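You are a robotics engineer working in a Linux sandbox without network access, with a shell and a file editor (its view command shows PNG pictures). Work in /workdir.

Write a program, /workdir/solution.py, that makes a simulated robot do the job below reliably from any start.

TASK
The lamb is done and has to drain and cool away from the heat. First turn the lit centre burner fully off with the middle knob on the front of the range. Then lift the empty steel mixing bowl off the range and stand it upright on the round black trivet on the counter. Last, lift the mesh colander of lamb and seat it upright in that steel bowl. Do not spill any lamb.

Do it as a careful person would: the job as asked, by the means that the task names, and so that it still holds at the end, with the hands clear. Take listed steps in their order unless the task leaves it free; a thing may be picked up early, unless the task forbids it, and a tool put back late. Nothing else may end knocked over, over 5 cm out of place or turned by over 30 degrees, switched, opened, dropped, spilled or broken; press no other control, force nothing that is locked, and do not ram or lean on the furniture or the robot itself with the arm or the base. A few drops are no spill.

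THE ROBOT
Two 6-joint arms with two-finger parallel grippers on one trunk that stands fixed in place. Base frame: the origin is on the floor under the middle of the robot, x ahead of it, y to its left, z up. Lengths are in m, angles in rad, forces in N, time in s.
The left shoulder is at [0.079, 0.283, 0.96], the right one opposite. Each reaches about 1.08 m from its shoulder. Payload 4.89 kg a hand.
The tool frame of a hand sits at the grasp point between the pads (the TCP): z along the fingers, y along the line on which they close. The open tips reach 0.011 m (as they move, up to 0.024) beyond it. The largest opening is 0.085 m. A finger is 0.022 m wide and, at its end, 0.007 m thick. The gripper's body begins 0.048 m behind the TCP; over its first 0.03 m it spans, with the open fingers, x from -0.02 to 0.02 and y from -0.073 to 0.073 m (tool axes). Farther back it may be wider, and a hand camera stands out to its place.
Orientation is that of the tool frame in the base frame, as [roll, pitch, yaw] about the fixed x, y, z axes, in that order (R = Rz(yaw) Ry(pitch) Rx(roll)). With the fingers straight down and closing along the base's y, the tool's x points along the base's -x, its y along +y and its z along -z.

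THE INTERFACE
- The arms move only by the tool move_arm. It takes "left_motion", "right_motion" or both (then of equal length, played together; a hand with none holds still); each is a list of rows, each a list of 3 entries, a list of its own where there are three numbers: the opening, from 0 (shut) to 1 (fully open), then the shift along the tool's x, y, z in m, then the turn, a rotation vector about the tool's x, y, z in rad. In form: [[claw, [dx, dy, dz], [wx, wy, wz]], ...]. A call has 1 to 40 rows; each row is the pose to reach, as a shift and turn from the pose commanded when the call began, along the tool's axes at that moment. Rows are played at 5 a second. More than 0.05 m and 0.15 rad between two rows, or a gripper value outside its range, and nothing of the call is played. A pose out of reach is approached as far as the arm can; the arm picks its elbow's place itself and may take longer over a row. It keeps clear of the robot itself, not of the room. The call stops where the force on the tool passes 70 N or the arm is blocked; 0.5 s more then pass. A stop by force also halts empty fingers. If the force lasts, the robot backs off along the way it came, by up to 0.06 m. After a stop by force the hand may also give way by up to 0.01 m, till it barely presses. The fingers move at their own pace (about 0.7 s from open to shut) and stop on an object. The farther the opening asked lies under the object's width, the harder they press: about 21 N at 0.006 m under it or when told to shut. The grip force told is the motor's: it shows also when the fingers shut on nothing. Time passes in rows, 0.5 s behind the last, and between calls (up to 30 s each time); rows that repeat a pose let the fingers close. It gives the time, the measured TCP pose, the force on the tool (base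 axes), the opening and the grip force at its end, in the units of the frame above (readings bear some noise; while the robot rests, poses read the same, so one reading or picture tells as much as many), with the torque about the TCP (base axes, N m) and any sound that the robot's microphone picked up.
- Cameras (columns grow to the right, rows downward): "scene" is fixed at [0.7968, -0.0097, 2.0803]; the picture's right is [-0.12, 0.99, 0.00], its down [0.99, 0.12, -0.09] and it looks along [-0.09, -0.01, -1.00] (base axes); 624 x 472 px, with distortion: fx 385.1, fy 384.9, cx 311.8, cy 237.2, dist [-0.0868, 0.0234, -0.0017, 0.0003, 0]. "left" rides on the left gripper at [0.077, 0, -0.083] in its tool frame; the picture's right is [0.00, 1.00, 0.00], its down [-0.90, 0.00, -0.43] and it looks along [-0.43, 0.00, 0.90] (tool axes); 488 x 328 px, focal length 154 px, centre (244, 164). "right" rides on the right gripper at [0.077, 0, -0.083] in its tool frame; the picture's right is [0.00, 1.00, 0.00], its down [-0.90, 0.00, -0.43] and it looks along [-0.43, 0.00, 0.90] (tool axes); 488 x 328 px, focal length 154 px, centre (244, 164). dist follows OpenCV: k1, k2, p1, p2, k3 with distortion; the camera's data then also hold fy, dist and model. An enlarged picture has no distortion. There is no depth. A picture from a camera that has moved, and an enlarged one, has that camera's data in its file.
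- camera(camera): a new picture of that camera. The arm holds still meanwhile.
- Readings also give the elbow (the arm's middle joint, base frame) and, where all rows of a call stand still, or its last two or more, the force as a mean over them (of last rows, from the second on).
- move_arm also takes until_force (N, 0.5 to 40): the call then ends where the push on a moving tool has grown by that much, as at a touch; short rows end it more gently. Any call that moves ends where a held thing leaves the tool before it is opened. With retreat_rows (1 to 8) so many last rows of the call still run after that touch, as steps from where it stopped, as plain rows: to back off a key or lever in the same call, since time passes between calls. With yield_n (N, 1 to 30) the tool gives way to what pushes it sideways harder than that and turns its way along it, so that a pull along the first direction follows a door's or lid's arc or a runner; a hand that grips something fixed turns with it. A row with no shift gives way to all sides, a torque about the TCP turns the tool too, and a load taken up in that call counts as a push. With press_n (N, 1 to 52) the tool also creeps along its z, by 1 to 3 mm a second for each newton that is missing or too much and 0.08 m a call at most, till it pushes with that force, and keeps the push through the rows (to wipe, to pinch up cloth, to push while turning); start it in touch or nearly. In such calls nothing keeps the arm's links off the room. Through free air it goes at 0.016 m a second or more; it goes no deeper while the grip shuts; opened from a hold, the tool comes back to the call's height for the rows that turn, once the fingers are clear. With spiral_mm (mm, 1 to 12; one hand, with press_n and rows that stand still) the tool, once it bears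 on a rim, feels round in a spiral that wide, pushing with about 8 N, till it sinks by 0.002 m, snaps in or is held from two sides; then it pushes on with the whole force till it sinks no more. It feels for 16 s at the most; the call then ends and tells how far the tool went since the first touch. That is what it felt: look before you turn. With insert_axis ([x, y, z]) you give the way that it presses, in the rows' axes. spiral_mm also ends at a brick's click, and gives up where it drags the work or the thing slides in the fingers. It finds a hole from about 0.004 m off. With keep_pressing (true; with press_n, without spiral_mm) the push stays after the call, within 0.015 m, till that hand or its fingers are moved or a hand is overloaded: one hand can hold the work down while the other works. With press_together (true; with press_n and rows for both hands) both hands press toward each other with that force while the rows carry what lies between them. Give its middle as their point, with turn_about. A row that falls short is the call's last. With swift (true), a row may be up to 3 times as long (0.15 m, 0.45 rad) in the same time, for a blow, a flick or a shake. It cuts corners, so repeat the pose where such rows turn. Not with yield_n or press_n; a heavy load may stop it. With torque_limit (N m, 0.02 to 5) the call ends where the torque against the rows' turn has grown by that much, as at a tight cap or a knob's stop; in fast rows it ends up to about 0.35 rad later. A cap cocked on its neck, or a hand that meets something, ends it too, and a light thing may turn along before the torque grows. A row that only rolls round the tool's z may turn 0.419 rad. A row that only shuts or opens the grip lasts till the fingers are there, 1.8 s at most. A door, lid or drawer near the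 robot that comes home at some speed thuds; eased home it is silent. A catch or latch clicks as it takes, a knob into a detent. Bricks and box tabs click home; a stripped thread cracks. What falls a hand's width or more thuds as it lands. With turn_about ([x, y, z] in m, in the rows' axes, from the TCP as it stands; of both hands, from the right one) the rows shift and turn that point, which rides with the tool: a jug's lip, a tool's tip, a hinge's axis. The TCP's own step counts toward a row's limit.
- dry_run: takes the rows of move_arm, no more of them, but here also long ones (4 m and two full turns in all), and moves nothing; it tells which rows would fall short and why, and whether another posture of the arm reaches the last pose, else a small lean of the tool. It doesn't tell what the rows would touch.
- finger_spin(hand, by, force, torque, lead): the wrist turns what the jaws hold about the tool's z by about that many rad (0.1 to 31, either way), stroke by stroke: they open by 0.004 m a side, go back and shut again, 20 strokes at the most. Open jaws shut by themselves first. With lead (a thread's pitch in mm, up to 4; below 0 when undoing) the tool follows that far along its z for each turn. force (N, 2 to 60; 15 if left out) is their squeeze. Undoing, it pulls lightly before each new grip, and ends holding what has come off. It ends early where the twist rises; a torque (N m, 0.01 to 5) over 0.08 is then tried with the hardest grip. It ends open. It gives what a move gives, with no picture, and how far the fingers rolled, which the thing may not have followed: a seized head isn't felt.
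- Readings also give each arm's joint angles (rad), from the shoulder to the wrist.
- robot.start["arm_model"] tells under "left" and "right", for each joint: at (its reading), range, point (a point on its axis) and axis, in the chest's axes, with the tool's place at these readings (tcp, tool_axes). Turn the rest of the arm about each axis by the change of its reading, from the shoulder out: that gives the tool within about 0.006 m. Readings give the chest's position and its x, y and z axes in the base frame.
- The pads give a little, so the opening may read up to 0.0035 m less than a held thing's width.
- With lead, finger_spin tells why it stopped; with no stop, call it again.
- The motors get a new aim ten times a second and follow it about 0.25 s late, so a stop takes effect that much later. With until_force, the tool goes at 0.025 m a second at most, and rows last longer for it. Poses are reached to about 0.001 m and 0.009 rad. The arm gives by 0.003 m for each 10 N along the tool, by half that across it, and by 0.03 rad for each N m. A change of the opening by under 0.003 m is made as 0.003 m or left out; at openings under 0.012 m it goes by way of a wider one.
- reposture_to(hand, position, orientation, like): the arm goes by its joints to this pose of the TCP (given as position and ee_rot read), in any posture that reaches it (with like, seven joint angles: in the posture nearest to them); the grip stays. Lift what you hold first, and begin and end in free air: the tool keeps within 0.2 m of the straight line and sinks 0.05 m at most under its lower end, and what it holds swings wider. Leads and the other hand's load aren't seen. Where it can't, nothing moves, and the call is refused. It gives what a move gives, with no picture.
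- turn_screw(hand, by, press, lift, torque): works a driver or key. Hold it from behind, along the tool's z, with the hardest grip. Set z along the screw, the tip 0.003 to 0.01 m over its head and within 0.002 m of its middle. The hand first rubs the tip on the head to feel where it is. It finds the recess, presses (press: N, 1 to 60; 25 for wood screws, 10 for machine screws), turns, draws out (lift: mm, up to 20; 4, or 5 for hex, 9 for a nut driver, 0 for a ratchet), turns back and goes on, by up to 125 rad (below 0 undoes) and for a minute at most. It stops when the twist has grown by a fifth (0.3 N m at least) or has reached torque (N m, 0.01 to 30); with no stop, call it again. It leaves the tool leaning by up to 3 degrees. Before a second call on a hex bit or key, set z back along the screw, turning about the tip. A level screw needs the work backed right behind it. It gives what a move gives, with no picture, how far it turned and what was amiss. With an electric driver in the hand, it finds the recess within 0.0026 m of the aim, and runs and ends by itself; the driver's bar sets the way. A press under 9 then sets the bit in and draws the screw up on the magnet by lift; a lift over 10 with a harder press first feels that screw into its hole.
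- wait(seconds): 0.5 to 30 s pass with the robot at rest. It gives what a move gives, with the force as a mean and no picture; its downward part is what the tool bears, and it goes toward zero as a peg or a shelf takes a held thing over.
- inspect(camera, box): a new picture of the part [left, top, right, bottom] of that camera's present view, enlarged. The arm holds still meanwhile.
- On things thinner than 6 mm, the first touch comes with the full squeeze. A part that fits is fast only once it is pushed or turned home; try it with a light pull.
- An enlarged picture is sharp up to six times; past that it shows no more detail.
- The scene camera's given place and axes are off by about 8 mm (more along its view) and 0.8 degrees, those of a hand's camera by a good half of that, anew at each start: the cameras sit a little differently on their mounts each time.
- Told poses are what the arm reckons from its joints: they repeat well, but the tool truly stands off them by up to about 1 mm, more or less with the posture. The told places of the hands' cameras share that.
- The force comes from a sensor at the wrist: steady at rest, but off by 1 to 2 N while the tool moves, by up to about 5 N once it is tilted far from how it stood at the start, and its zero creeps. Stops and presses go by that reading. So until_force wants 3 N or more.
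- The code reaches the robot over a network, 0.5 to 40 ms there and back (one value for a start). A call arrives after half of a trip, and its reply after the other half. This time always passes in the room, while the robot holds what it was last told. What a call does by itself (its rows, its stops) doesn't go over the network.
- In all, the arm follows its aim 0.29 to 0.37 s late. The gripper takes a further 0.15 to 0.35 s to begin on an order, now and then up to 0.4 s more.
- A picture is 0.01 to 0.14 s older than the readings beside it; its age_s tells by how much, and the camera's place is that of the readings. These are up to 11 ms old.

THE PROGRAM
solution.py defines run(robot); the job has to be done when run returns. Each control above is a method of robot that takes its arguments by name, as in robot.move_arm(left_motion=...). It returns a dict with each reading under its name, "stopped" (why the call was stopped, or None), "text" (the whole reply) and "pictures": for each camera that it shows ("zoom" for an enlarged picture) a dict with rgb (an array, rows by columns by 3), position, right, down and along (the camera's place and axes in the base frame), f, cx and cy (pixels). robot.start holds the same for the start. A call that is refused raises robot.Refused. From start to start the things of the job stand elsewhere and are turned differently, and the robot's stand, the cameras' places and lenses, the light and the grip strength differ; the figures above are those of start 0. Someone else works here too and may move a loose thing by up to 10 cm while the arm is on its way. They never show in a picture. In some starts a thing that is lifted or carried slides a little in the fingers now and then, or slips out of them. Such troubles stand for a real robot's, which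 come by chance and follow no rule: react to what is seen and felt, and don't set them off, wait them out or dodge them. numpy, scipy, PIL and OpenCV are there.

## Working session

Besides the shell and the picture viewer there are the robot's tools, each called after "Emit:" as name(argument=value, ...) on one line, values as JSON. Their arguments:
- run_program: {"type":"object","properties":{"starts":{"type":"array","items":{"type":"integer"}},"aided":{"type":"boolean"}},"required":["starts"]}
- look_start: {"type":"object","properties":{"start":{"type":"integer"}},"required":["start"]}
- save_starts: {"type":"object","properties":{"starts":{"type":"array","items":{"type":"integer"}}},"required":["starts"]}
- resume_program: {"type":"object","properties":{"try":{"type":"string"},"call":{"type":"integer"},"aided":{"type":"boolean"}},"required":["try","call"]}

Start 0 reads:
time_s: 0.0
left_position: [0.5629, 0.3531, 1.2122]
left_ee_rot: [-3.141, 0.0, -3.142]
left_force: [0.0, 0.0, 0.0]
left_torque: [0.0, 0.0, 0.0]
left_grip_width: 0.0852
left_grasp_force: 0.1
left_joint angles: [-0.134, 0.009, 0.0, 1.386, 1.393, 1.571, -0.136]
left_elbow: [0.0649, 0.4139, 1.3851]
right_position: [0.3755, -0.0986, 1.2508]
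right_ee_rot: [-3.141, 0.0, 3.141]
right_force: [0.0, 0.0, 0.0]
right_torque: [0.0, 0.0, 0.0]
right_grip_width: 0.0852
right_grasp_force: 0.2
right_joint angles: [0.492, -0.108, 0.0, 1.395, 1.286, 1.571, 0.492]
right_elbow: [0.0161, -0.436, 1.3822]
chest position: [-0.0001, -0.0, 0.96]
chest axes: [[1.0, 0.0, 0.0], [0.0, 1.0, 0.0], [0.0, 0.0, 1.0]]
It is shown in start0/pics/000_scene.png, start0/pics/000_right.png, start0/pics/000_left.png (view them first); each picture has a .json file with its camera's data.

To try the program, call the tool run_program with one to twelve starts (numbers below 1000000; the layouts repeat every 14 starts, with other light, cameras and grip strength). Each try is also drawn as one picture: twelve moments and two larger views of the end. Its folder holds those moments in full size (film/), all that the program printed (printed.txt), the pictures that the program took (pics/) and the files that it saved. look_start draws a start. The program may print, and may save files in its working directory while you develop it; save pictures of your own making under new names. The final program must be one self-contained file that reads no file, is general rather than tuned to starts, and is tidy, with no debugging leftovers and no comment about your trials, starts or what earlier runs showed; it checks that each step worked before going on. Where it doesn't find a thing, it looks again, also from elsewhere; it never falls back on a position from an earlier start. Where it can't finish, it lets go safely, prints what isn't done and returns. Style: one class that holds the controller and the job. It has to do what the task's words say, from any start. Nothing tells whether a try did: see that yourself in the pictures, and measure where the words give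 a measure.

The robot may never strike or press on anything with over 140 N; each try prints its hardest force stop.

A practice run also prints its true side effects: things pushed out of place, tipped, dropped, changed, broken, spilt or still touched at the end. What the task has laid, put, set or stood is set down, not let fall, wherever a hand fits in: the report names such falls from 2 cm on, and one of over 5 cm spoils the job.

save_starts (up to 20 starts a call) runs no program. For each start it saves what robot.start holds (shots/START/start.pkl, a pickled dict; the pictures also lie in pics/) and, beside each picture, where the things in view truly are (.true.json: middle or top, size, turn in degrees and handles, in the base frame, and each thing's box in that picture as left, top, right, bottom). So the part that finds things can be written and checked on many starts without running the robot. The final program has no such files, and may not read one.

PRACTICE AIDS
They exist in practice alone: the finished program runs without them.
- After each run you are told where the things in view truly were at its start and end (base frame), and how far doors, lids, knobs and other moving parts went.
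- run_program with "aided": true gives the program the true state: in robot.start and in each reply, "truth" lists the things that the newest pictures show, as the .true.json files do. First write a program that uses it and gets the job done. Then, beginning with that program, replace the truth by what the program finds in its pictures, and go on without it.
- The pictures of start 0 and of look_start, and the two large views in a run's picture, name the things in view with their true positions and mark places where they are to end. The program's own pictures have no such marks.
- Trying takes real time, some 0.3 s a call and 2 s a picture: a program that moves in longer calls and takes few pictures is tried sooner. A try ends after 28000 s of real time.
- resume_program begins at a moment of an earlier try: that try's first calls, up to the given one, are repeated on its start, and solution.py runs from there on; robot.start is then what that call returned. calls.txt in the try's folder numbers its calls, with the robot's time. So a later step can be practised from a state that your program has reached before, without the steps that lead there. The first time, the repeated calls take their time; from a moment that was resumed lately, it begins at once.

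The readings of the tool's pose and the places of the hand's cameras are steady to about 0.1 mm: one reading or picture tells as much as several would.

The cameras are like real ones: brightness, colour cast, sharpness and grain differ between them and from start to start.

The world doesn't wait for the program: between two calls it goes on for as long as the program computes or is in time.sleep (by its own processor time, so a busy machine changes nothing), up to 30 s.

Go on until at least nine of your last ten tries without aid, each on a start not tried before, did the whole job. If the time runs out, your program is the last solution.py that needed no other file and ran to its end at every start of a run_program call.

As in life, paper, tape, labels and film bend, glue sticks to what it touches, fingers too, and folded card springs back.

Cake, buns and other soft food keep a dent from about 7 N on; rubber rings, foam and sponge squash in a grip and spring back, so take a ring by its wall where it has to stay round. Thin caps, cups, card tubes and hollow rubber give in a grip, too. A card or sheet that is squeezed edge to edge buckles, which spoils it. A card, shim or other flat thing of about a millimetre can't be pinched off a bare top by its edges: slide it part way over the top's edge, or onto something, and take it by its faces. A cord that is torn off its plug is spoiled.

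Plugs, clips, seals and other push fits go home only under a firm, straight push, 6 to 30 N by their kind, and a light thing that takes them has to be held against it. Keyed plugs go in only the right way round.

```bash
cd /workdir; ls -laR . | head -50; nproc; free -g; python3 -c "import numpy, scipy, cv2, PIL; print(numpy.__version__, scipy.__version__, cv2.__version__, PIL.__version__)"; python3 --version; for f in start0/pics/*.json; do echo $f; cat $f; echo; done
```

```text
.:
total 16
drwxr-xr-x  4 agent agent 4096 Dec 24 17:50 .
drwxr-xr-x 22 root  root  4096 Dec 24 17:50 ..
drwxr-xr-x  2 agent agent 4096 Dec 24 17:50 pics
drwxr-xr-x  3 agent agent 4096 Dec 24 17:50 start0

./pics:
total 8
drwxr-xr-x 2 agent agent 4096 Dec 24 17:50 .
drwxr-xr-x 4 agent agent 4096 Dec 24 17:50 ..

./start0:
total 12
drwxr-xr-x 3 agent agent 4096 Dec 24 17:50 .
drwxr-xr-x 4 agent agent 4096 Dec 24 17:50 ..
drwxr-xr-x 2 agent agent 4096 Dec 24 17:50 pics

./start0/pics:
total 912
drwxr-xr-x 2 agent agent   4096 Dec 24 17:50 .
drwxr-xr-x 3 agent agent   4096 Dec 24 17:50 ..
-rw-r--r-- 1 agent agent    195 Jan  1  1970 000_left.json
-rw-r--r-- 1 agent agent 227969 Jan  1  1970 000_left.png
-rw-r--r-- 1 agent agent    198 Jan  1  1970 000_right.json
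-rw-r--r-- 1 agent agent 260652 Jan  1  1970 000_right.png
-rw-r--r-- 1 agent agent    278 Jan  1  1970 000_scene.json
-rw-r--r-- 1 agent agent 419948 Jan  1  1970 000_scene.png
2
               total        used        free      shared  buff/cache   available
Mem:               3           0           3           0           0           3
Swap:              0           0           0
2.3.5 1.16.1 4.12.0 12.3.0
Python 3.13.15
start0/pics/000_left.json
{"position": [0.486, 0.3524, 1.295], "right": [0.0029, 1.0, -0.0007], "down": [0.9028, -0.0023, 0.4303], "along": [0.4303, -0.0019, -0.9028], "f": 154.5, "cx": 244.0, "cy": 164.0, "age_s": 0.034}
start0/pics/000_right.json
{"position": [0.2985, -0.0988, 1.3342], "right": [0.0031, 1.0, -0.0003], "down": [0.9027, -0.0026, 0.4303], "along": [0.4303, -0.0017, -0.9027], "f": 154.5, "cx": 244.0, "cy": 164.0, "age_s": 0.035}
start0/pics/000_scene.json
{"position": [0.7968, -0.0097, 2.0803], "right": [-0.1211, 0.9926, 0.0], "down": [0.9884, 0.1205, -0.0929], "along": [-0.0922, -0.0112, -0.9957], "f": 385.1, "cx": 311.8, "cy": 237.2, "fy": 384.9, "dist": [-0.0868, 0.0234, -0.0017, 0.0003, 0], "model": "radial", "age_s": 0.048}
```

View /workdir/start0/pics/000_scene.png

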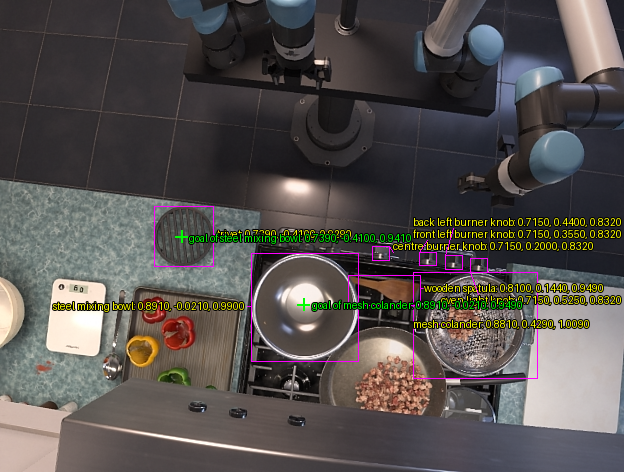

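View /workdir/start0/pics/000_right.png

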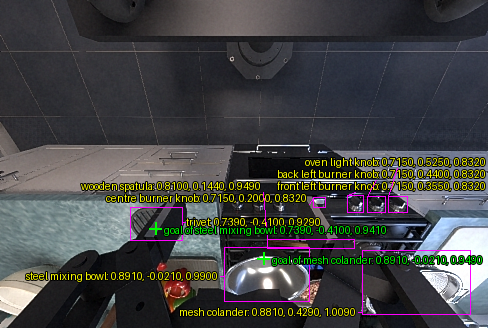

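View /workdir/start0/pics/000_left.png

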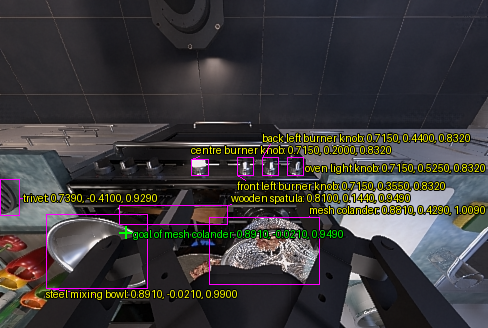

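Emit:
save_starts(starts=[0,1,2,3,4,5,6,7,8,9,10,11,12,13])

```text
shots/0: start.pkl, pics/000_scene.true.json, pics/000_right.true.json, pics/000_left.true.json
shots/1: start.pkl, pics/000_scene.true.json, pics/000_right.true.json, pics/000_left.true.json
shots/2: start.pkl, pics/000_scene.true.json, pics/000_right.true.json, pics/000_left.true.json
shots/3: start.pkl, pics/000_scene.true.json, pics/000_right.true.json, pics/000_left.true.json
shots/4: start.pkl, pics/000_scene.true.json, pics/000_right.true.json, pics/000_left.true.json
shots/5: start.pkl, pics/000_scene.true.json, pics/000_right.true.json, pics/000_left.true.json
shots/6: start.pkl, pics/000_scene.true.json, pics/000_right.true.json, pics/000_left.true.json
shots/7: start.pkl, pics/000_scene.true.json, pics/000_right.true.json, pics/000_left.true.json
shots/8: start.pkl, pics/000_scene.true.json, pics/000_right.true.json, pics/000_left.true.json
shots/9: start.pkl, pics/000_scene.true.json, pics/000_right.true.json, pics/000_left.true.json
shots/10: start.pkl, pics/000_scene.true.json, pics/000_right.true.json, pics/000_left.true.json
shots/11: start.pkl, pics/000_scene.true.json, pics/000_right.true.json, pics/000_left.true.json
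shots/12: start.pkl, pics/000_scene.true.json, pics/000_right.true.json, pics/000_left.true.json
shots/13: start.pkl, pics/000_scene.true.json, pics/000_right.true.json, pics/000_left.true.json
```

```bash
cd /workdir; ls -R shots/0; cat shots/0/pics/000_scene.true.json; echo; python3 -c "
import pickle
s=pickle.load(open('shots/0/start.pkl','rb'))
for k,v in s.items():
    if k=='pictures':
        for c,p in v.items(): print(c,{a:(b if a!='rgb' else b.shape) for a,b in p.items()})
    else: print(k,repr(v))
"
```

```text
shots/0:
pics
start.pkl

shots/0/pics:
000_left.json
000_left.png
000_left.true.json
000_right.json
000_right.png
000_right.true.json
000_scene.json
000_scene.png
000_scene.true.json
{"time_s": 0.0, "things": [{"name": "centre burner knob", "centre": [0.715, 0.2, 0.832], "handles": [[0.698, 0.2, 0.832]], "moves": "turns", "axis": [-1.0, 0.0, 0.0], "pivot": [0.732, 0.2, 0.832], "now": 90.0, "shut_open": [0.0, 165.0], "box": [372, 246, 389, 260]}, {"name": "steel mixing bowl", "centre": [0.891, -0.021, 0.99], "size": [0.288, 0.288, 0.089], "yaw": -90.0, "tilt": 0, "foot_top_z": [0.945, 1.035], "box": [251, 253, 358, 361]}, {"name": "trivet", "centre": [0.739, -0.41, 0.929], "size": [0.18, 0.18, 0.018], "yaw": -165.0, "tilt": 0, "foot_top_z": [0.92, 0.938], "box": [154, 206, 213, 266]}, {"name": "mesh colander", "centre": [0.881, 0.429, 1.009], "size": [0.325, 0.272, 0.127], "yaw": -90.0, "tilt": 0, "foot_top_z": [0.945, 1.073], "handles": [[0.881, 0.588, 1.07], [0.881, 0.27, 1.07]], "box": [413, 272, 537, 378]}, {"name": "bowl", "top": [0.891, -0.021, 0.949], "size": [0.102, 0.102], "yaw": -90.0}, {"name": "front left burner knob", "centre": [0.715, 0.355, 0.832], "handles": [[0.698, 0.355, 0.832]], "moves": "turns", "axis": [-1.0, 0.0, 0.0], "pivot":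 [0.732, 0.355, 0.832], "now": 0.0, "shut_open": [0.0, 165.0], "box": [419, 252, 436, 265]}, {"name": "wooden spatula", "centre": [0.81, 0.144, 0.949], "size": [0.315, 0.066, 0.008], "yaw": 84.0, "tilt": 0, "foot_top_z": [0.945, 0.953], "box": [348, 275, 420, 305]}, {"name": "back left burner knob", "centre": [0.715, 0.44, 0.832], "handles": [[0.698, 0.44, 0.832]], "moves": "turns", "axis": [-1.0, 0.0, 0.0], "pivot": [0.732, 0.44, 0.832], "now": 0.0, "shut_open": [0.0, 165.0], "box": [445, 255, 462, 269]}, {"name": "oven light knob", "centre": [0.715, 0.525, 0.832], "handles": [[0.698, 0.525, 0.832]], "moves": "turns", "axis": [-1.0, 0.0, 0.0], "pivot": [0.732, 0.525, 0.832], "now": 0.0, "shut_open": [0.0, 90.0], "box": [470, 258, 487, 272]}]}
stopped None
text 'time_s: 0.0\nleft_position: [0.5629, 0.3531, 1.2122]\nleft_ee_rot: [-3.141, 0.0, -3.142]\nleft_force: [0.0, 0.0, 0.0]\nleft_torque: [0.0, 0.0, 0.0]\nleft_grip_width: 0.0852\nleft_grasp_force: 0.1\nleft_joint angles: [-0.134, 0.009, 0.0, 1.386, 1.393, 1.571, -0.136]\nleft_elbow: [0.0649, 0.4139, 1.3851]\nright_position: [0.3755, -0.0986, 1.2508]\nright_ee_rot: [-3.141, 0.0, 3.141]\nright_force: [0.0, 0.0, 0.0]\nright_torque: [0.0, 0.0, 0.0]\nright_grip_width: 0.0852\nright_grasp_force: 0.2\nright_joint angles: [0.492, -0.108, 0.0, 1.395, 1.286, 1.571, 0.492]\nright_elbow: [0.0161, -0.436, 1.3822]\nchest position: [-0.0001, -0.0, 0.96]\nchest axes: [[1.0, 0.0, 0.0], [0.0, 1.0, 0.0], [0.0, 0.0, 1.0]]'
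time_s 0.0
left_position [0.5629, 0.3531, 1.2122]
left_ee_rot [-3.141, 0.0, -3.142]
left_force [0.0, 0.0, 0.0]
left_torque [0.0, 0.0, 0.0]
left_grip_width 0.0852
left_grasp_force 0.1
left_joint angles [-0.134, 0.009, 0.0, 1.386, 1.393, 1.571, -0.136]
left_elbow [0.0649, 0.4139, 1.3851]
right_position [0.3755, -0.0986, 1.2508]
right_ee_rot [-3.141, 0.0, 3.141]
right_force [0.0, 0.0, 0.0]
right_torque [0.0, 0.0, 0.0]
right_grip_width 0.0852
right_grasp_force 0.2
right_joint angles [0.492, -0.108, 0.0, 1.395, 1.286, 1.571, 0.492]
right_elbow [0.0161, -0.436, 1.3822]
chest position [-0.0001, -0.0, 0.96]
chest axes [[1.0, 0.0, 0.0], [0.0, 1.0, 0.0], [0.0, 0.0, 1.0]]
scene {'position': array([ 0.7968, -0.0097,  2.0803]), 'right': array([-0.1211,  0.9926,  0.    ]), 'down': array([ 0.9884,  0.1205, -0.0929]), 'along': array([-0.0922, -0.0112, -0.9957]), 'f': 385.1, 'cx': 311.8, 'cy': 237.2, 'fy': 384.9, 'dist': array([-0.0868,  0.0234, -0.0017,  0.0003,  0.    ]), 'model': 'radial', 'age_s': 0.048, 'rgb': (472, 624, 3)}
right {'position': array([ 0.2985, -0.0988,  1.3342]), 'right': array([ 3.1e-03,  1.0e+00, -3.0e-04]), 'down': array([ 0.9027, -0.0026,  0.4303]), 'along': array([ 0.4303, -0.0017, -0.9027]), 'f': 154.5, 'cx': 244.0, 'cy': 164.0, 'age_s': 0.035, 'rgb': (328, 488, 3)}
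left {'position': array([0.486 , 0.3524, 1.295 ]), 'right': array([ 2.9e-03,  1.0e+00, -7.0e-04]), 'down': array([ 0.9028, -0.0023,  0.4303]), 'along': array([ 0.4303, -0.0019, -0.9028]), 'f': 154.5, 'cx': 244.0, 'cy': 164.0, 'age_s': 0.034, 'rgb': (328, 488, 3)}
arm_model {'left': {'at': [-0.13509, 0.00855, 0.0, 1.38527, 1.39365, 1.5708, -0.13526], 'range': [[-2.96706, 2.96706], [-1.65806, 1.95477], [0.0, 0.0], [0.03491, 2.86234], [-1.15192, 4.76475], [-2.96706, 2.96706], [-3.05433, 3.05433]], 'point': [[0.06, 0.42, 0.0], [0.0786, 0.2833, 0.0], [0.0786, 0.2833, 0.0], [0.0645, 0.4135, 0.425], [0.4469, 0.4655, 0.494], [0.464, 0.3396, 0.494], [0.563, 0.3531, 0.394]], 'axis': [[0.0, 0.0, -1.0], [-0.1346, 0.9909, 0.0], [0.0, 0.0, 0.0], [-0.1346, 0.9909, 0.0], [0.1346, -0.9909, 0.0], [0.9909, 0.1346, -0.0002], [0.0002, 0.0, 1.0]], 'slides': [False, False, False, False, False, False, False], 'tcp': [0.563, 0.3531, 0.252], 'tool_axes': [[-1.0, 0.0003, 0.0002], [0.0003, 1.0, 0.0], [-0.0002, 0.0, -1.0]]}, 'right': {'at': [0.49271, -0.10873, 0.0, 1.39417, 1.28561, 1.57062, 0.49306], 'range': [[-2.96706, 2.96706], [-1.65806, 1.95477], [0.0, 0.0], [0.03491, 2.86234], [-1.15192, 4.76475], [-2.96706, 2.96706], [-3.05433, 3.05433]], 'point': [[0.06, -0.42, 0.0], [-0.0053, -0.2984, 0.0], [-0.0053, -0.2984, 0.0], [0.0161, -0.4356, 0.4225], [0.3475, -0.2577, 0.5328], [0.2874, -0.1458, 0.5328], [0.3755, -0.0985, 0.4328]], 'axis': [[0.0, 0.0, 1.0], [-0.473, 0.881, 0.0], [0.0, 0.0, 0.0], [-0.473, 0.881, 0.0], [0.473, -0.881, 0.0], [-0.881, -0.473, -0.0001], [0.0001, 0.0002, -1.0]], 'slides': [False, False, False, False, False, False, False], 'tcp': [0.3755, -0.0985, 0.2908], 'tool_axes': [[-1.0, 0.0003, -0.0001], [0.0003, 1.0, 0.0002], [0.0001, 0.0002, -1.0]]}}
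```

```bash
cd /workdir; mkdir -p dev; cat > dev/sum.py <<'E'
import pickle, json, sys, numpy as np
from PIL import Image
ims=[]
for i in range(14):
    s=pickle.load(open(f'shots/{i}/start.pkl','rb'))
    th={}
    for c in ('scene','left','right'):
        for t in json.load(open(f'shots/{i}/pics/000_{c}.true.json'))['things']: th.setdefault(t['name'],t)
    print('---',i,'cam',s['pictures']['scene']['position'],s['pictures']['scene']['along'],s['pictures']['scene']['right'],s['pictures']['scene']['f'],'L',s['left_position'],'R',s['right_position'],s['chest position'])
    for n,t in th.items():
        print('  ',n,{k:v for k,v in t.items() if k in('centre','size','yaw','now','axis','foot_top_z','top')} , t.get('handles') if 'col' in n else '')
    ims.append(s['pictures']['scene']['rgb'])
for k in range(0,14,4):
    W=Image.new('RGB',(624*2,472*2))
    for j,im in enumerate(ims[k:k+4]): W.paste(Image.fromarray(im),(624*(j%2),472*(j//2)))
    W.save(f'dev/m{k}.png')
E
python3 dev/sum.py
```

```text
--- 0 cam [ 0.7968 -0.0097  2.0803] [-0.0922 -0.0112 -0.9957] [-0.1211  0.9926  0.    ] 385.1 L [0.5629, 0.3531, 1.2122] R [0.3755, -0.0986, 1.2508] [-0.0001, -0.0, 0.96]
   centre burner knob {'centre': [0.715, 0.2, 0.832], 'axis': [-1.0, 0.0, 0.0], 'now': 90.0} 
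   steel mixing bowl {'centre': [0.891, -0.021, 0.99], 'size': [0.288, 0.288, 0.089], 'yaw': -90.0, 'foot_top_z': [0.945, 1.035]} 
   trivet {'centre': [0.739, -0.41, 0.929], 'size': [0.18, 0.18, 0.018], 'yaw': -165.0, 'foot_top_z': [0.92, 0.938]} 
   mesh colander {'centre': [0.881, 0.429, 1.009], 'size': [0.325, 0.272, 0.127], 'yaw': -90.0, 'foot_top_z': [0.945, 1.073]} [[0.881, 0.588, 1.07], [0.881, 0.27, 1.07]]
   bowl {'top': [0.891, -0.021, 0.949], 'size': [0.102, 0.102], 'yaw': -90.0} 
   front left burner knob {'centre': [0.715, 0.355, 0.832], 'axis': [-1.0, 0.0, 0.0], 'now': 0.0} 
   wooden spatula {'centre': [0.81, 0.144, 0.949], 'size': [0.315, 0.066, 0.008], 'yaw': 84.0, 'foot_top_z': [0.945, 0.953]} 
   back left burner knob {'centre': [0.715, 0.44, 0.832], 'axis': [-1.0, 0.0, 0.0], 'now': 0.0} 
   oven light knob {'centre': [0.715, 0.525, 0.832], 'axis': [-1.0, 0.0, 0.0], 'now': 0.0} 
--- 1 cam [0.8808 0.2921 2.0664] [-0.0941 -0.248  -0.9642] [-0.9349  0.3548  0.    ] 313.4 L [0.4952, 0.2609, 1.1868] R [0.3778, -0.0883, 1.2753] [-0.0001, -0.0001, 0.9601]
   centre burner knob {'centre': [0.765, 0.2, 0.832], 'axis': [-1.0, 0.0, 0.0], 'now': 90.0} 
   steel mixing bowl {'centre': [0.941, -0.021, 0.99], 'size': [0.288, 0.288, 0.089], 'yaw': -90.0, 'foot_top_z': [0.945, 1.035]} 
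   trivet {'centre': [0.819, -0.437, 0.929], 'size': [0.18, 0.18, 0.018], 'yaw': 76.0, 'foot_top_z': [0.92, 0.938]} 
   mesh colander {'centre': [0.931, 0.429, 1.009], 'size': [0.325, 0.272, 0.127], 'yaw': -90.0, 'foot_top_z': [0.945, 1.073]} [[0.931, 0.588, 1.07], [0.931, 0.27, 1.07]]
   bowl {'top': [0.941, -0.021, 0.949], 'size': [0.102, 0.102], 'yaw': -90.0} 
   wooden spatula {'centre': [0.86, 0.144, 0.949], 'size': [0.315, 0.066, 0.008], 'yaw': 84.0, 'foot_top_z': [0.945, 0.953]} 
--- 2 cam [0.822  0.0196 2.0823] [-0.1255  0.0285 -0.9917] [0.2215 0.9752 0.    ] 426.8 L [0.5053, 0.2422, 1.1883] R [0.3615, -0.1412, 1.2696] [0.0, -0.0001, 0.9599]
   centre burner knob {'centre': [0.715, 0.2, 0.832], 'axis': [-1.0, 0.0, 0.0], 'now': 90.0} 
   steel mixing bowl {'centre': [0.891, -0.021, 0.99], 'size': [0.288, 0.288, 0.089], 'yaw': -90.0, 'foot_top_z': [0.945, 1.035]} 
   trivet {'centre': [0.754, -0.382, 0.929], 'size': [0.18, 0.18, 0.018], 'yaw': 37.0, 'foot_top_z': [0.92, 0.938]} 
   mesh colander {'centre': [0.881, 0.429, 1.009], 'size': [0.325, 0.272, 0.127], 'yaw': -90.0, 'foot_top_z': [0.945, 1.073]} [[0.881, 0.588, 1.07], [0.881, 0.27, 1.07]]
   bowl {'top': [0.891, -0.021, 0.949], 'size': [0.102, 0.102], 'yaw': -90.0} 
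   wooden spatula {'centre': [0.81, 0.144, 0.949], 'size': [0.315, 0.066, 0.008], 'yaw': 84.0, 'foot_top_z': [0.945, 0.953]} 
   front left burner knob {'centre': [0.715, 0.355, 0.832], 'axis': [-1.0, 0.0, 0.0], 'now': 0.0} 
--- 3 cam [ 0.7791 -0.123   2.0917] [-0.0355  0.1025 -0.9941] [0.9448 0.3276 0.    ] 337.0 L [0.489, 0.2732, 1.1824] R [0.4582, -0.1227, 1.2048] [-0.0, 0.0, 0.9599]
   centre burner knob {'centre': [0.765, 0.2, 0.832], 'axis': [-1.0, 0.0, 0.0], 'now': 90.0} 
   steel mixing bowl {'centre': [0.941, -0.021, 0.99], 'size': [0.288, 0.288, 0.089], 'yaw': -90.0, 'foot_top_z': [0.945, 1.035]} 
   trivet {'centre': [0.781, -0.436, 0.929], 'size': [0.18, 0.18, 0.018], 'yaw': 150.0, 'foot_top_z': [0.92, 0.938]} 
   mesh colander {'centre': [0.931, 0.429, 1.009], 'size': [0.325, 0.272, 0.127], 'yaw': -90.0, 'foot_top_z': [0.945, 1.073]} [[0.931, 0.588, 1.07], [0.931, 0.27, 1.07]]
   bowl {'top': [0.941, -0.021, 0.949], 'size': [0.102, 0.102], 'yaw': -90.0} 
--- 4 cam [ 0.8241 -0.2846  1.9827] [-0.1567  0.252  -0.9549] [0.8492 0.5281 0.    ] 370.4 L [0.4203, 0.2195, 1.2506] R [0.4667, -0.0858, 1.1734] [-0.0, -0.0001, 0.96]
   centre burner knob {'centre': [0.715, 0.2, 0.832], 'axis': [-1.0, 0.0, 0.0], 'now': 90.0} 
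   steel mixing bowl {'centre': [0.891, -0.021, 0.99], 'size': [0.288, 0.288, 0.089], 'yaw': -90.0, 'foot_top_z': [0.945, 1.035]} 
   trivet {'centre': [0.711, -0.379, 0.929], 'size': [0.18, 0.18, 0.018], 'yaw': -94.0, 'foot_top_z': [0.92, 0.938]} 
   mesh colander {'centre': [0.881, 0.429, 1.009], 'size': [0.325, 0.272, 0.127], 'yaw': -90.0, 'foot_top_z': [0.945, 1.073]} [[0.881, 0.588, 1.07], [0.881, 0.27, 1.07]]
   bowl {'top': [0.891, -0.021, 0.949], 'size': [0.102, 0.102], 'yaw': -90.0} 
   oven dial {'centre': [0.715, -0.125, 0.832], 'axis': [-1.0, 0.0, 0.0], 'now': 0.0} 
   back right burner knob {'centre': [0.715, -0.04, 0.832], 'axis': [-1.0, 0.0, 0.0], 'now': 0.0} 
   front right burner knob {'centre': [0.715, 0.045, 0.832], 'axis': [-1.0, 0.0, 0.0], 'now': 0.0} 
--- 5 cam [0.721  0.2412 2.0321] [-0.0425 -0.1013 -0.994 ] [-0.9222  0.3867  0.    ] 297.3 L [0.435, 0.3536, 1.2655] R [0.3847, -0.0506, 1.2223] [-0.0001, -0.0001, 0.9601]
   centre burner knob {'centre': [0.716, 0.25, 0.832], 'axis': [-1.0, 0.0, 0.0], 'now': 90.0} 
   steel mixing bowl {'centre': [0.891, 0.028, 0.99], 'size': [0.288, 0.288, 0.089], 'yaw': -90.0, 'foot_top_z': [0.945, 1.035]} 
   trivet {'centre': [0.73, -0.298, 0.929], 'size': [0.18, 0.18, 0.018], 'yaw': -180.0, 'foot_top_z': [0.92, 0.938]} 
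   mesh colander {'centre': [0.881, 0.479, 1.009], 'size': [0.325, 0.272, 0.127], 'yaw': -90.0, 'foot_top_z': [0.945, 1.073]} [[0.881, 0.638, 1.07], [0.881, 0.32, 1.07]]
   bowl {'top': [0.891, 0.028, 0.949], 'size': [0.102, 0.102], 'yaw': -90.0} 
--- 6 cam [0.822  0.4545 1.9776] [-0.075  -0.3249 -0.9428] [-0.9744  0.2249  0.    ] 335.2 L [0.4794, 0.2905, 1.1987] R [0.4517, -0.1442, 1.2336] [-0.0, -0.0001, 0.96]
   centre burner knob {'centre': [0.766, 0.2, 0.832], 'axis': [-1.0, 0.0, 0.0], 'now': 90.0} 
   steel mixing bowl {'centre': [0.941, -0.022, 0.99], 'size': [0.288, 0.288, 0.089], 'yaw': -90.0, 'foot_top_z': [0.945, 1.035]} 
   trivet {'centre': [0.803, -0.319, 0.929], 'size': [0.18, 0.18, 0.018], 'yaw': 44.0, 'foot_top_z': [0.92, 0.938]} 
   mesh colander {'centre': [0.931, 0.429, 1.009], 'size': [0.325, 0.272, 0.127], 'yaw': -90.0, 'foot_top_z': [0.945, 1.073]} [[0.931, 0.588, 1.07], [0.931, 0.27, 1.07]]
   bowl {'top': [0.941, -0.022, 0.949], 'size': [0.102, 0.102], 'yaw': -90.0} 
--- 7 cam [ 0.8578 -0.026   2.1318] [-0.1208  0.0246 -0.9924] [0.1996 0.9799 0.    ] 411.7 L [0.4352, 0.1887, 1.24] R [0.4553, -0.1308, 1.2276] [-0.0001, -0.0, 0.96]
   centre burner knob {'centre': [0.766, 0.2, 0.832], 'axis': [-1.0, 0.0, 0.0], 'now': 90.0} 
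   steel mixing bowl {'centre': [0.941, -0.022, 0.99], 'size': [0.288, 0.288, 0.089], 'yaw': -90.0, 'foot_top_z': [0.945, 1.035]} 
   trivet {'centre': [0.797, -0.491, 0.929], 'size': [0.18, 0.18, 0.018], 'yaw': -40.0, 'foot_top_z': [0.92, 0.938]} 
   mesh colander {'centre': [0.931, 0.429, 1.009], 'size': [0.325, 0.272, 0.127], 'yaw': -90.0, 'foot_top_z': [0.945, 1.073]} [[0.931, 0.588, 1.07], [0.931, 0.27, 1.07]]
   bowl {'top': [0.941, -0.022, 0.949], 'size': [0.102, 0.102], 'yaw': -90.0} 
--- 8 cam [0.7172 0.2385 2.0596] [-0.044  -0.202  -0.9784] [-0.9771  0.2128  0.    ] 320.2 L [0.4902, 0.2716, 1.2171] R [0.3746, -0.1004, 1.2589] [0.0001, -0.0001, 0.9599]
   centre burner knob {'centre': [0.715, 0.15, 0.832], 'axis': [-1.0, 0.0, 0.0], 'now': 90.0} 
   steel mixing bowl {'centre': [0.891, -0.071, 0.99], 'size': [0.288, 0.288, 0.089], 'yaw': -90.0, 'foot_top_z': [0.945, 1.035]} 
   trivet {'centre': [0.752, -0.459, 0.929], 'size': [0.18, 0.18, 0.018], 'yaw': -71.0, 'foot_top_z': [0.92, 0.938]} 
   mesh colander {'centre': [0.881, 0.379, 1.009], 'size': [0.325, 0.272, 0.127], 'yaw': -90.0, 'foot_top_z': [0.945, 1.073]} [[0.881, 0.538, 1.07], [0.881, 0.22, 1.07]]
   bowl {'top': [0.891, -0.071, 0.949], 'size': [0.102, 0.102], 'yaw': -90.0} 
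   front left burner knob {'centre': [0.715, 0.305, 0.832], 'axis': [-1.0, 0.0, 0.0], 'now': 0.0} 
   wooden spatula {'centre': [0.81, 0.094, 0.949], 'size': [0.315, 0.066, 0.008], 'yaw': 84.0, 'foot_top_z': [0.945, 0.953]} 
--- 9 cam [0.8163 0.0618 2.1195] [-0.0892 -0.0208 -0.9958] [-0.2275  0.9738  0.    ] 414.3 L [0.4829, 0.2862, 1.204] R [0.4633, -0.1025, 1.1789] [-0.0002, 0.0, 0.96]
   centre burner knob {'centre': [0.715, 0.25, 0.832], 'axis': [-1.0, 0.0, 0.0], 'now': 90.0} 
   steel mixing bowl {'centre': [0.891, 0.029, 0.99], 'size': [0.288, 0.288, 0.089], 'yaw': -90.0, 'foot_top_z': [0.945, 1.035]} 
   trivet {'centre': [0.769, -0.455, 0.929], 'size': [0.18, 0.18, 0.018], 'yaw': 100.0, 'foot_top_z': [0.92, 0.938]} 
   mesh colander {'centre': [0.881, 0.479, 1.009], 'size': [0.325, 0.272, 0.127], 'yaw': -90.0, 'foot_top_z': [0.945, 1.073]} [[0.881, 0.638, 1.07], [0.881, 0.32, 1.07]]
   bowl {'top': [0.891, 0.029, 0.949], 'size': [0.102, 0.102], 'yaw': -90.0} 
   wooden spatula {'centre': [0.81, 0.194, 0.949], 'size': [0.315, 0.066, 0.008], 'yaw': 84.0, 'foot_top_z': [0.945, 0.953]} 
   oven dial {'centre': [0.715, -0.075, 0.832], 'axis': [-1.0, 0.0, 0.0], 'now': 0.0} 
   back right burner knob {'centre': [0.715, 0.01, 0.832], 'axis': [-1.0, 0.0, 0.0], 'now': 0.0} 
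--- 10 cam [ 0.8322 -0.3322  2.1218] [-0.1141  0.1521 -0.9818] [0.8001 0.5999 0.    ] 324.1 L [0.409, 0.2395, 1.2614] R [0.4504, -0.1494, 1.1949] [0.0001, 0.0001, 0.9599]
   centre burner knob {'centre': [0.715, 0.15, 0.832], 'axis': [-1.0, 0.0, 0.0], 'now': 90.0} 
   steel mixing bowl {'centre': [0.891, -0.071, 0.99], 'size': [0.288, 0.288, 0.089], 'yaw': -90.0, 'foot_top_z': [0.945, 1.035]} 
   trivet {'centre': [0.764, -0.593, 0.929], 'size': [0.18, 0.18, 0.018], 'yaw': 23.0, 'foot_top_z': [0.92, 0.938]} 
   mesh colander {'centre': [0.881, 0.379, 1.009], 'size': [0.325, 0.272, 0.127], 'yaw': -90.0, 'foot_top_z': [0.945, 1.073]} [[0.881, 0.538, 1.07], [0.881, 0.22, 1.07]]
   bowl {'top': [0.891, -0.071, 0.949], 'size': [0.102, 0.102], 'yaw': -90.0} 
--- 11 cam [0.7568 0.1306 2.097 ] [-0.097  -0.1296 -0.9868] [-0.8006  0.5992  0.    ] 325.8 L [0.4286, 0.2048, 1.2517] R [0.3708, -0.113, 1.267] [-0.0001, 0.0002, 0.96]
   centre burner knob {'centre': [0.666, 0.2, 0.832], 'axis': [-1.0, 0.0, 0.0], 'now': 90.0} 
   steel mixing bowl {'centre': [0.841, -0.022, 0.99], 'size': [0.288, 0.288, 0.089], 'yaw': -90.0, 'foot_top_z': [0.945, 1.035]} 
   trivet {'centre': [0.674, -0.465, 0.929], 'size': [0.18, 0.18, 0.018], 'yaw': 159.0, 'foot_top_z': [0.92, 0.938]} 
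   mesh colander {'centre': [0.831, 0.429, 1.009], 'size': [0.325, 0.272, 0.127], 'yaw': -90.0, 'foot_top_z': [0.945, 1.073]} [[0.831, 0.588, 1.07], [0.831, 0.27, 1.07]]
   bowl {'top': [0.841, -0.022, 0.949], 'size': [0.102, 0.102], 'yaw': -90.0} 
--- 12 cam [ 0.3465 -0.0378  2.0195] [ 0.2261 -0.3194 -0.9202] [-0.8162 -0.5777  0.    ] 467.9 L [0.3849, -0.0472, 1.2412] R [0.4624, -0.5436, 1.2247] [-0.0003, -0.0, 0.9599]
   centre burner knob {'centre': [0.647, -0.294, 0.832], 'axis': [-0.71, 0.71, 0.0], 'now': 90.0} 
   steel mixing bowl {'centre': [0.615, -0.574, 0.99], 'size': [0.288, 0.288, 0.089], 'yaw': -135.0, 'foot_top_z': [0.945, 1.035]} 
   trivet {'centre': [0.221, -0.789, 0.929], 'size': [0.18, 0.18, 0.018], 'yaw': 135.0, 'foot_top_z': [0.92, 0.938]} 
   mesh colander {'centre': [0.926, -0.249, 1.009], 'size': [0.325, 0.272, 0.127], 'yaw': -135.0, 'foot_top_z': [0.945, 1.073]} [[1.039, -0.136, 1.07], [0.814, -0.361, 1.07]]
   bowl {'top': [0.615, -0.574, 0.949], 'size': [0.102, 0.102], 'yaw': -135.0} 
   large burner cap {'centre': [0.624, -0.594, 0.908], 'size': [0.102, 0.102, 0.009], 'yaw': -135.0, 'foot_top_z': [0.903, 0.912]} 
   wooden spatula {'centre': [0.675, -0.4, 0.949], 'size': [0.315, 0.066, 0.008], 'yaw': 39.0, 'foot_top_z': [0.945, 0.953]} 
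   oven dial {'centre': [0.418, -0.524, 0.832], 'axis': [-0.71, 0.71, 0.0], 'now': 0.0} 
   back right burner knob {'centre': [0.478, -0.463, 0.832], 'axis': [-0.71, 0.71, 0.0], 'now': 0.0} 
   burner grate {'centre': [0.706, -0.682, 0.916], 'size': [0.266, 0.498, 0.057], 'yaw': -135.0, 'foot_top_z': [0.888, 0.945]} 
   front right burner knob {'centre': [0.538, -0.403, 0.832], 'axis': [-0.71, 0.71, 0.0], 'now': 0.0} 
   hollowed pepper {'centre': [0.46, -0.905, 0.964], 'size': [0.095, 0.09, 0.08], 'yaw': -135.0, 'foot_top_z': [0.924, 1.004]} 
--- 13 cam [0.8038 0.1131 2.1062] [-0.1126 -0.0619 -0.9917] [-0.4817  0.8763  0.    ] 395.3 L [0.5362, 0.398, 1.2314] R [0.38, -0.0795, 1.2365] [-0.0, -0.0001, 0.9599]
   centre burner knob {'centre': [0.715, 0.25, 0.832], 'axis': [-1.0, 0.0, 0.0], 'now': 90.0} 
   steel mixing bowl {'centre': [0.891, 0.029, 0.99], 'size': [0.288, 0.288, 0.089], 'yaw': -90.0, 'foot_top_z': [0.945, 1.035]} 
   trivet {'centre': [0.733, -0.412, 0.929], 'size': [0.18, 0.18, 0.018], 'yaw': 21.0, 'foot_top_z': [0.92, 0.938]} 
   mesh colander {'centre': [0.881, 0.479, 1.009], 'size': [0.325, 0.272, 0.127], 'yaw': -90.0, 'foot_top_z': [0.945, 1.073]} [[0.881, 0.638, 1.07], [0.881, 0.32, 1.07]]
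   bowl {'top': [0.891, 0.029, 0.949], 'size': [0.102, 0.102], 'yaw': -90.0} 
   wooden spatula {'centre': [0.81, 0.194, 0.949], 'size': [0.315, 0.066, 0.008], 'yaw': 84.0, 'foot_top_z': [0.945, 0.953]} 
   front left burner knob {'centre': [0.715, 0.405, 0.832], 'axis': [-1.0, 0.0, 0.0], 'now': 0.0} 
   back left burner knob {'centre': [0.715, 0.49, 0.832], 'axis': [-1.0, 0.0, 0.0], 'now': 0.0} 
```

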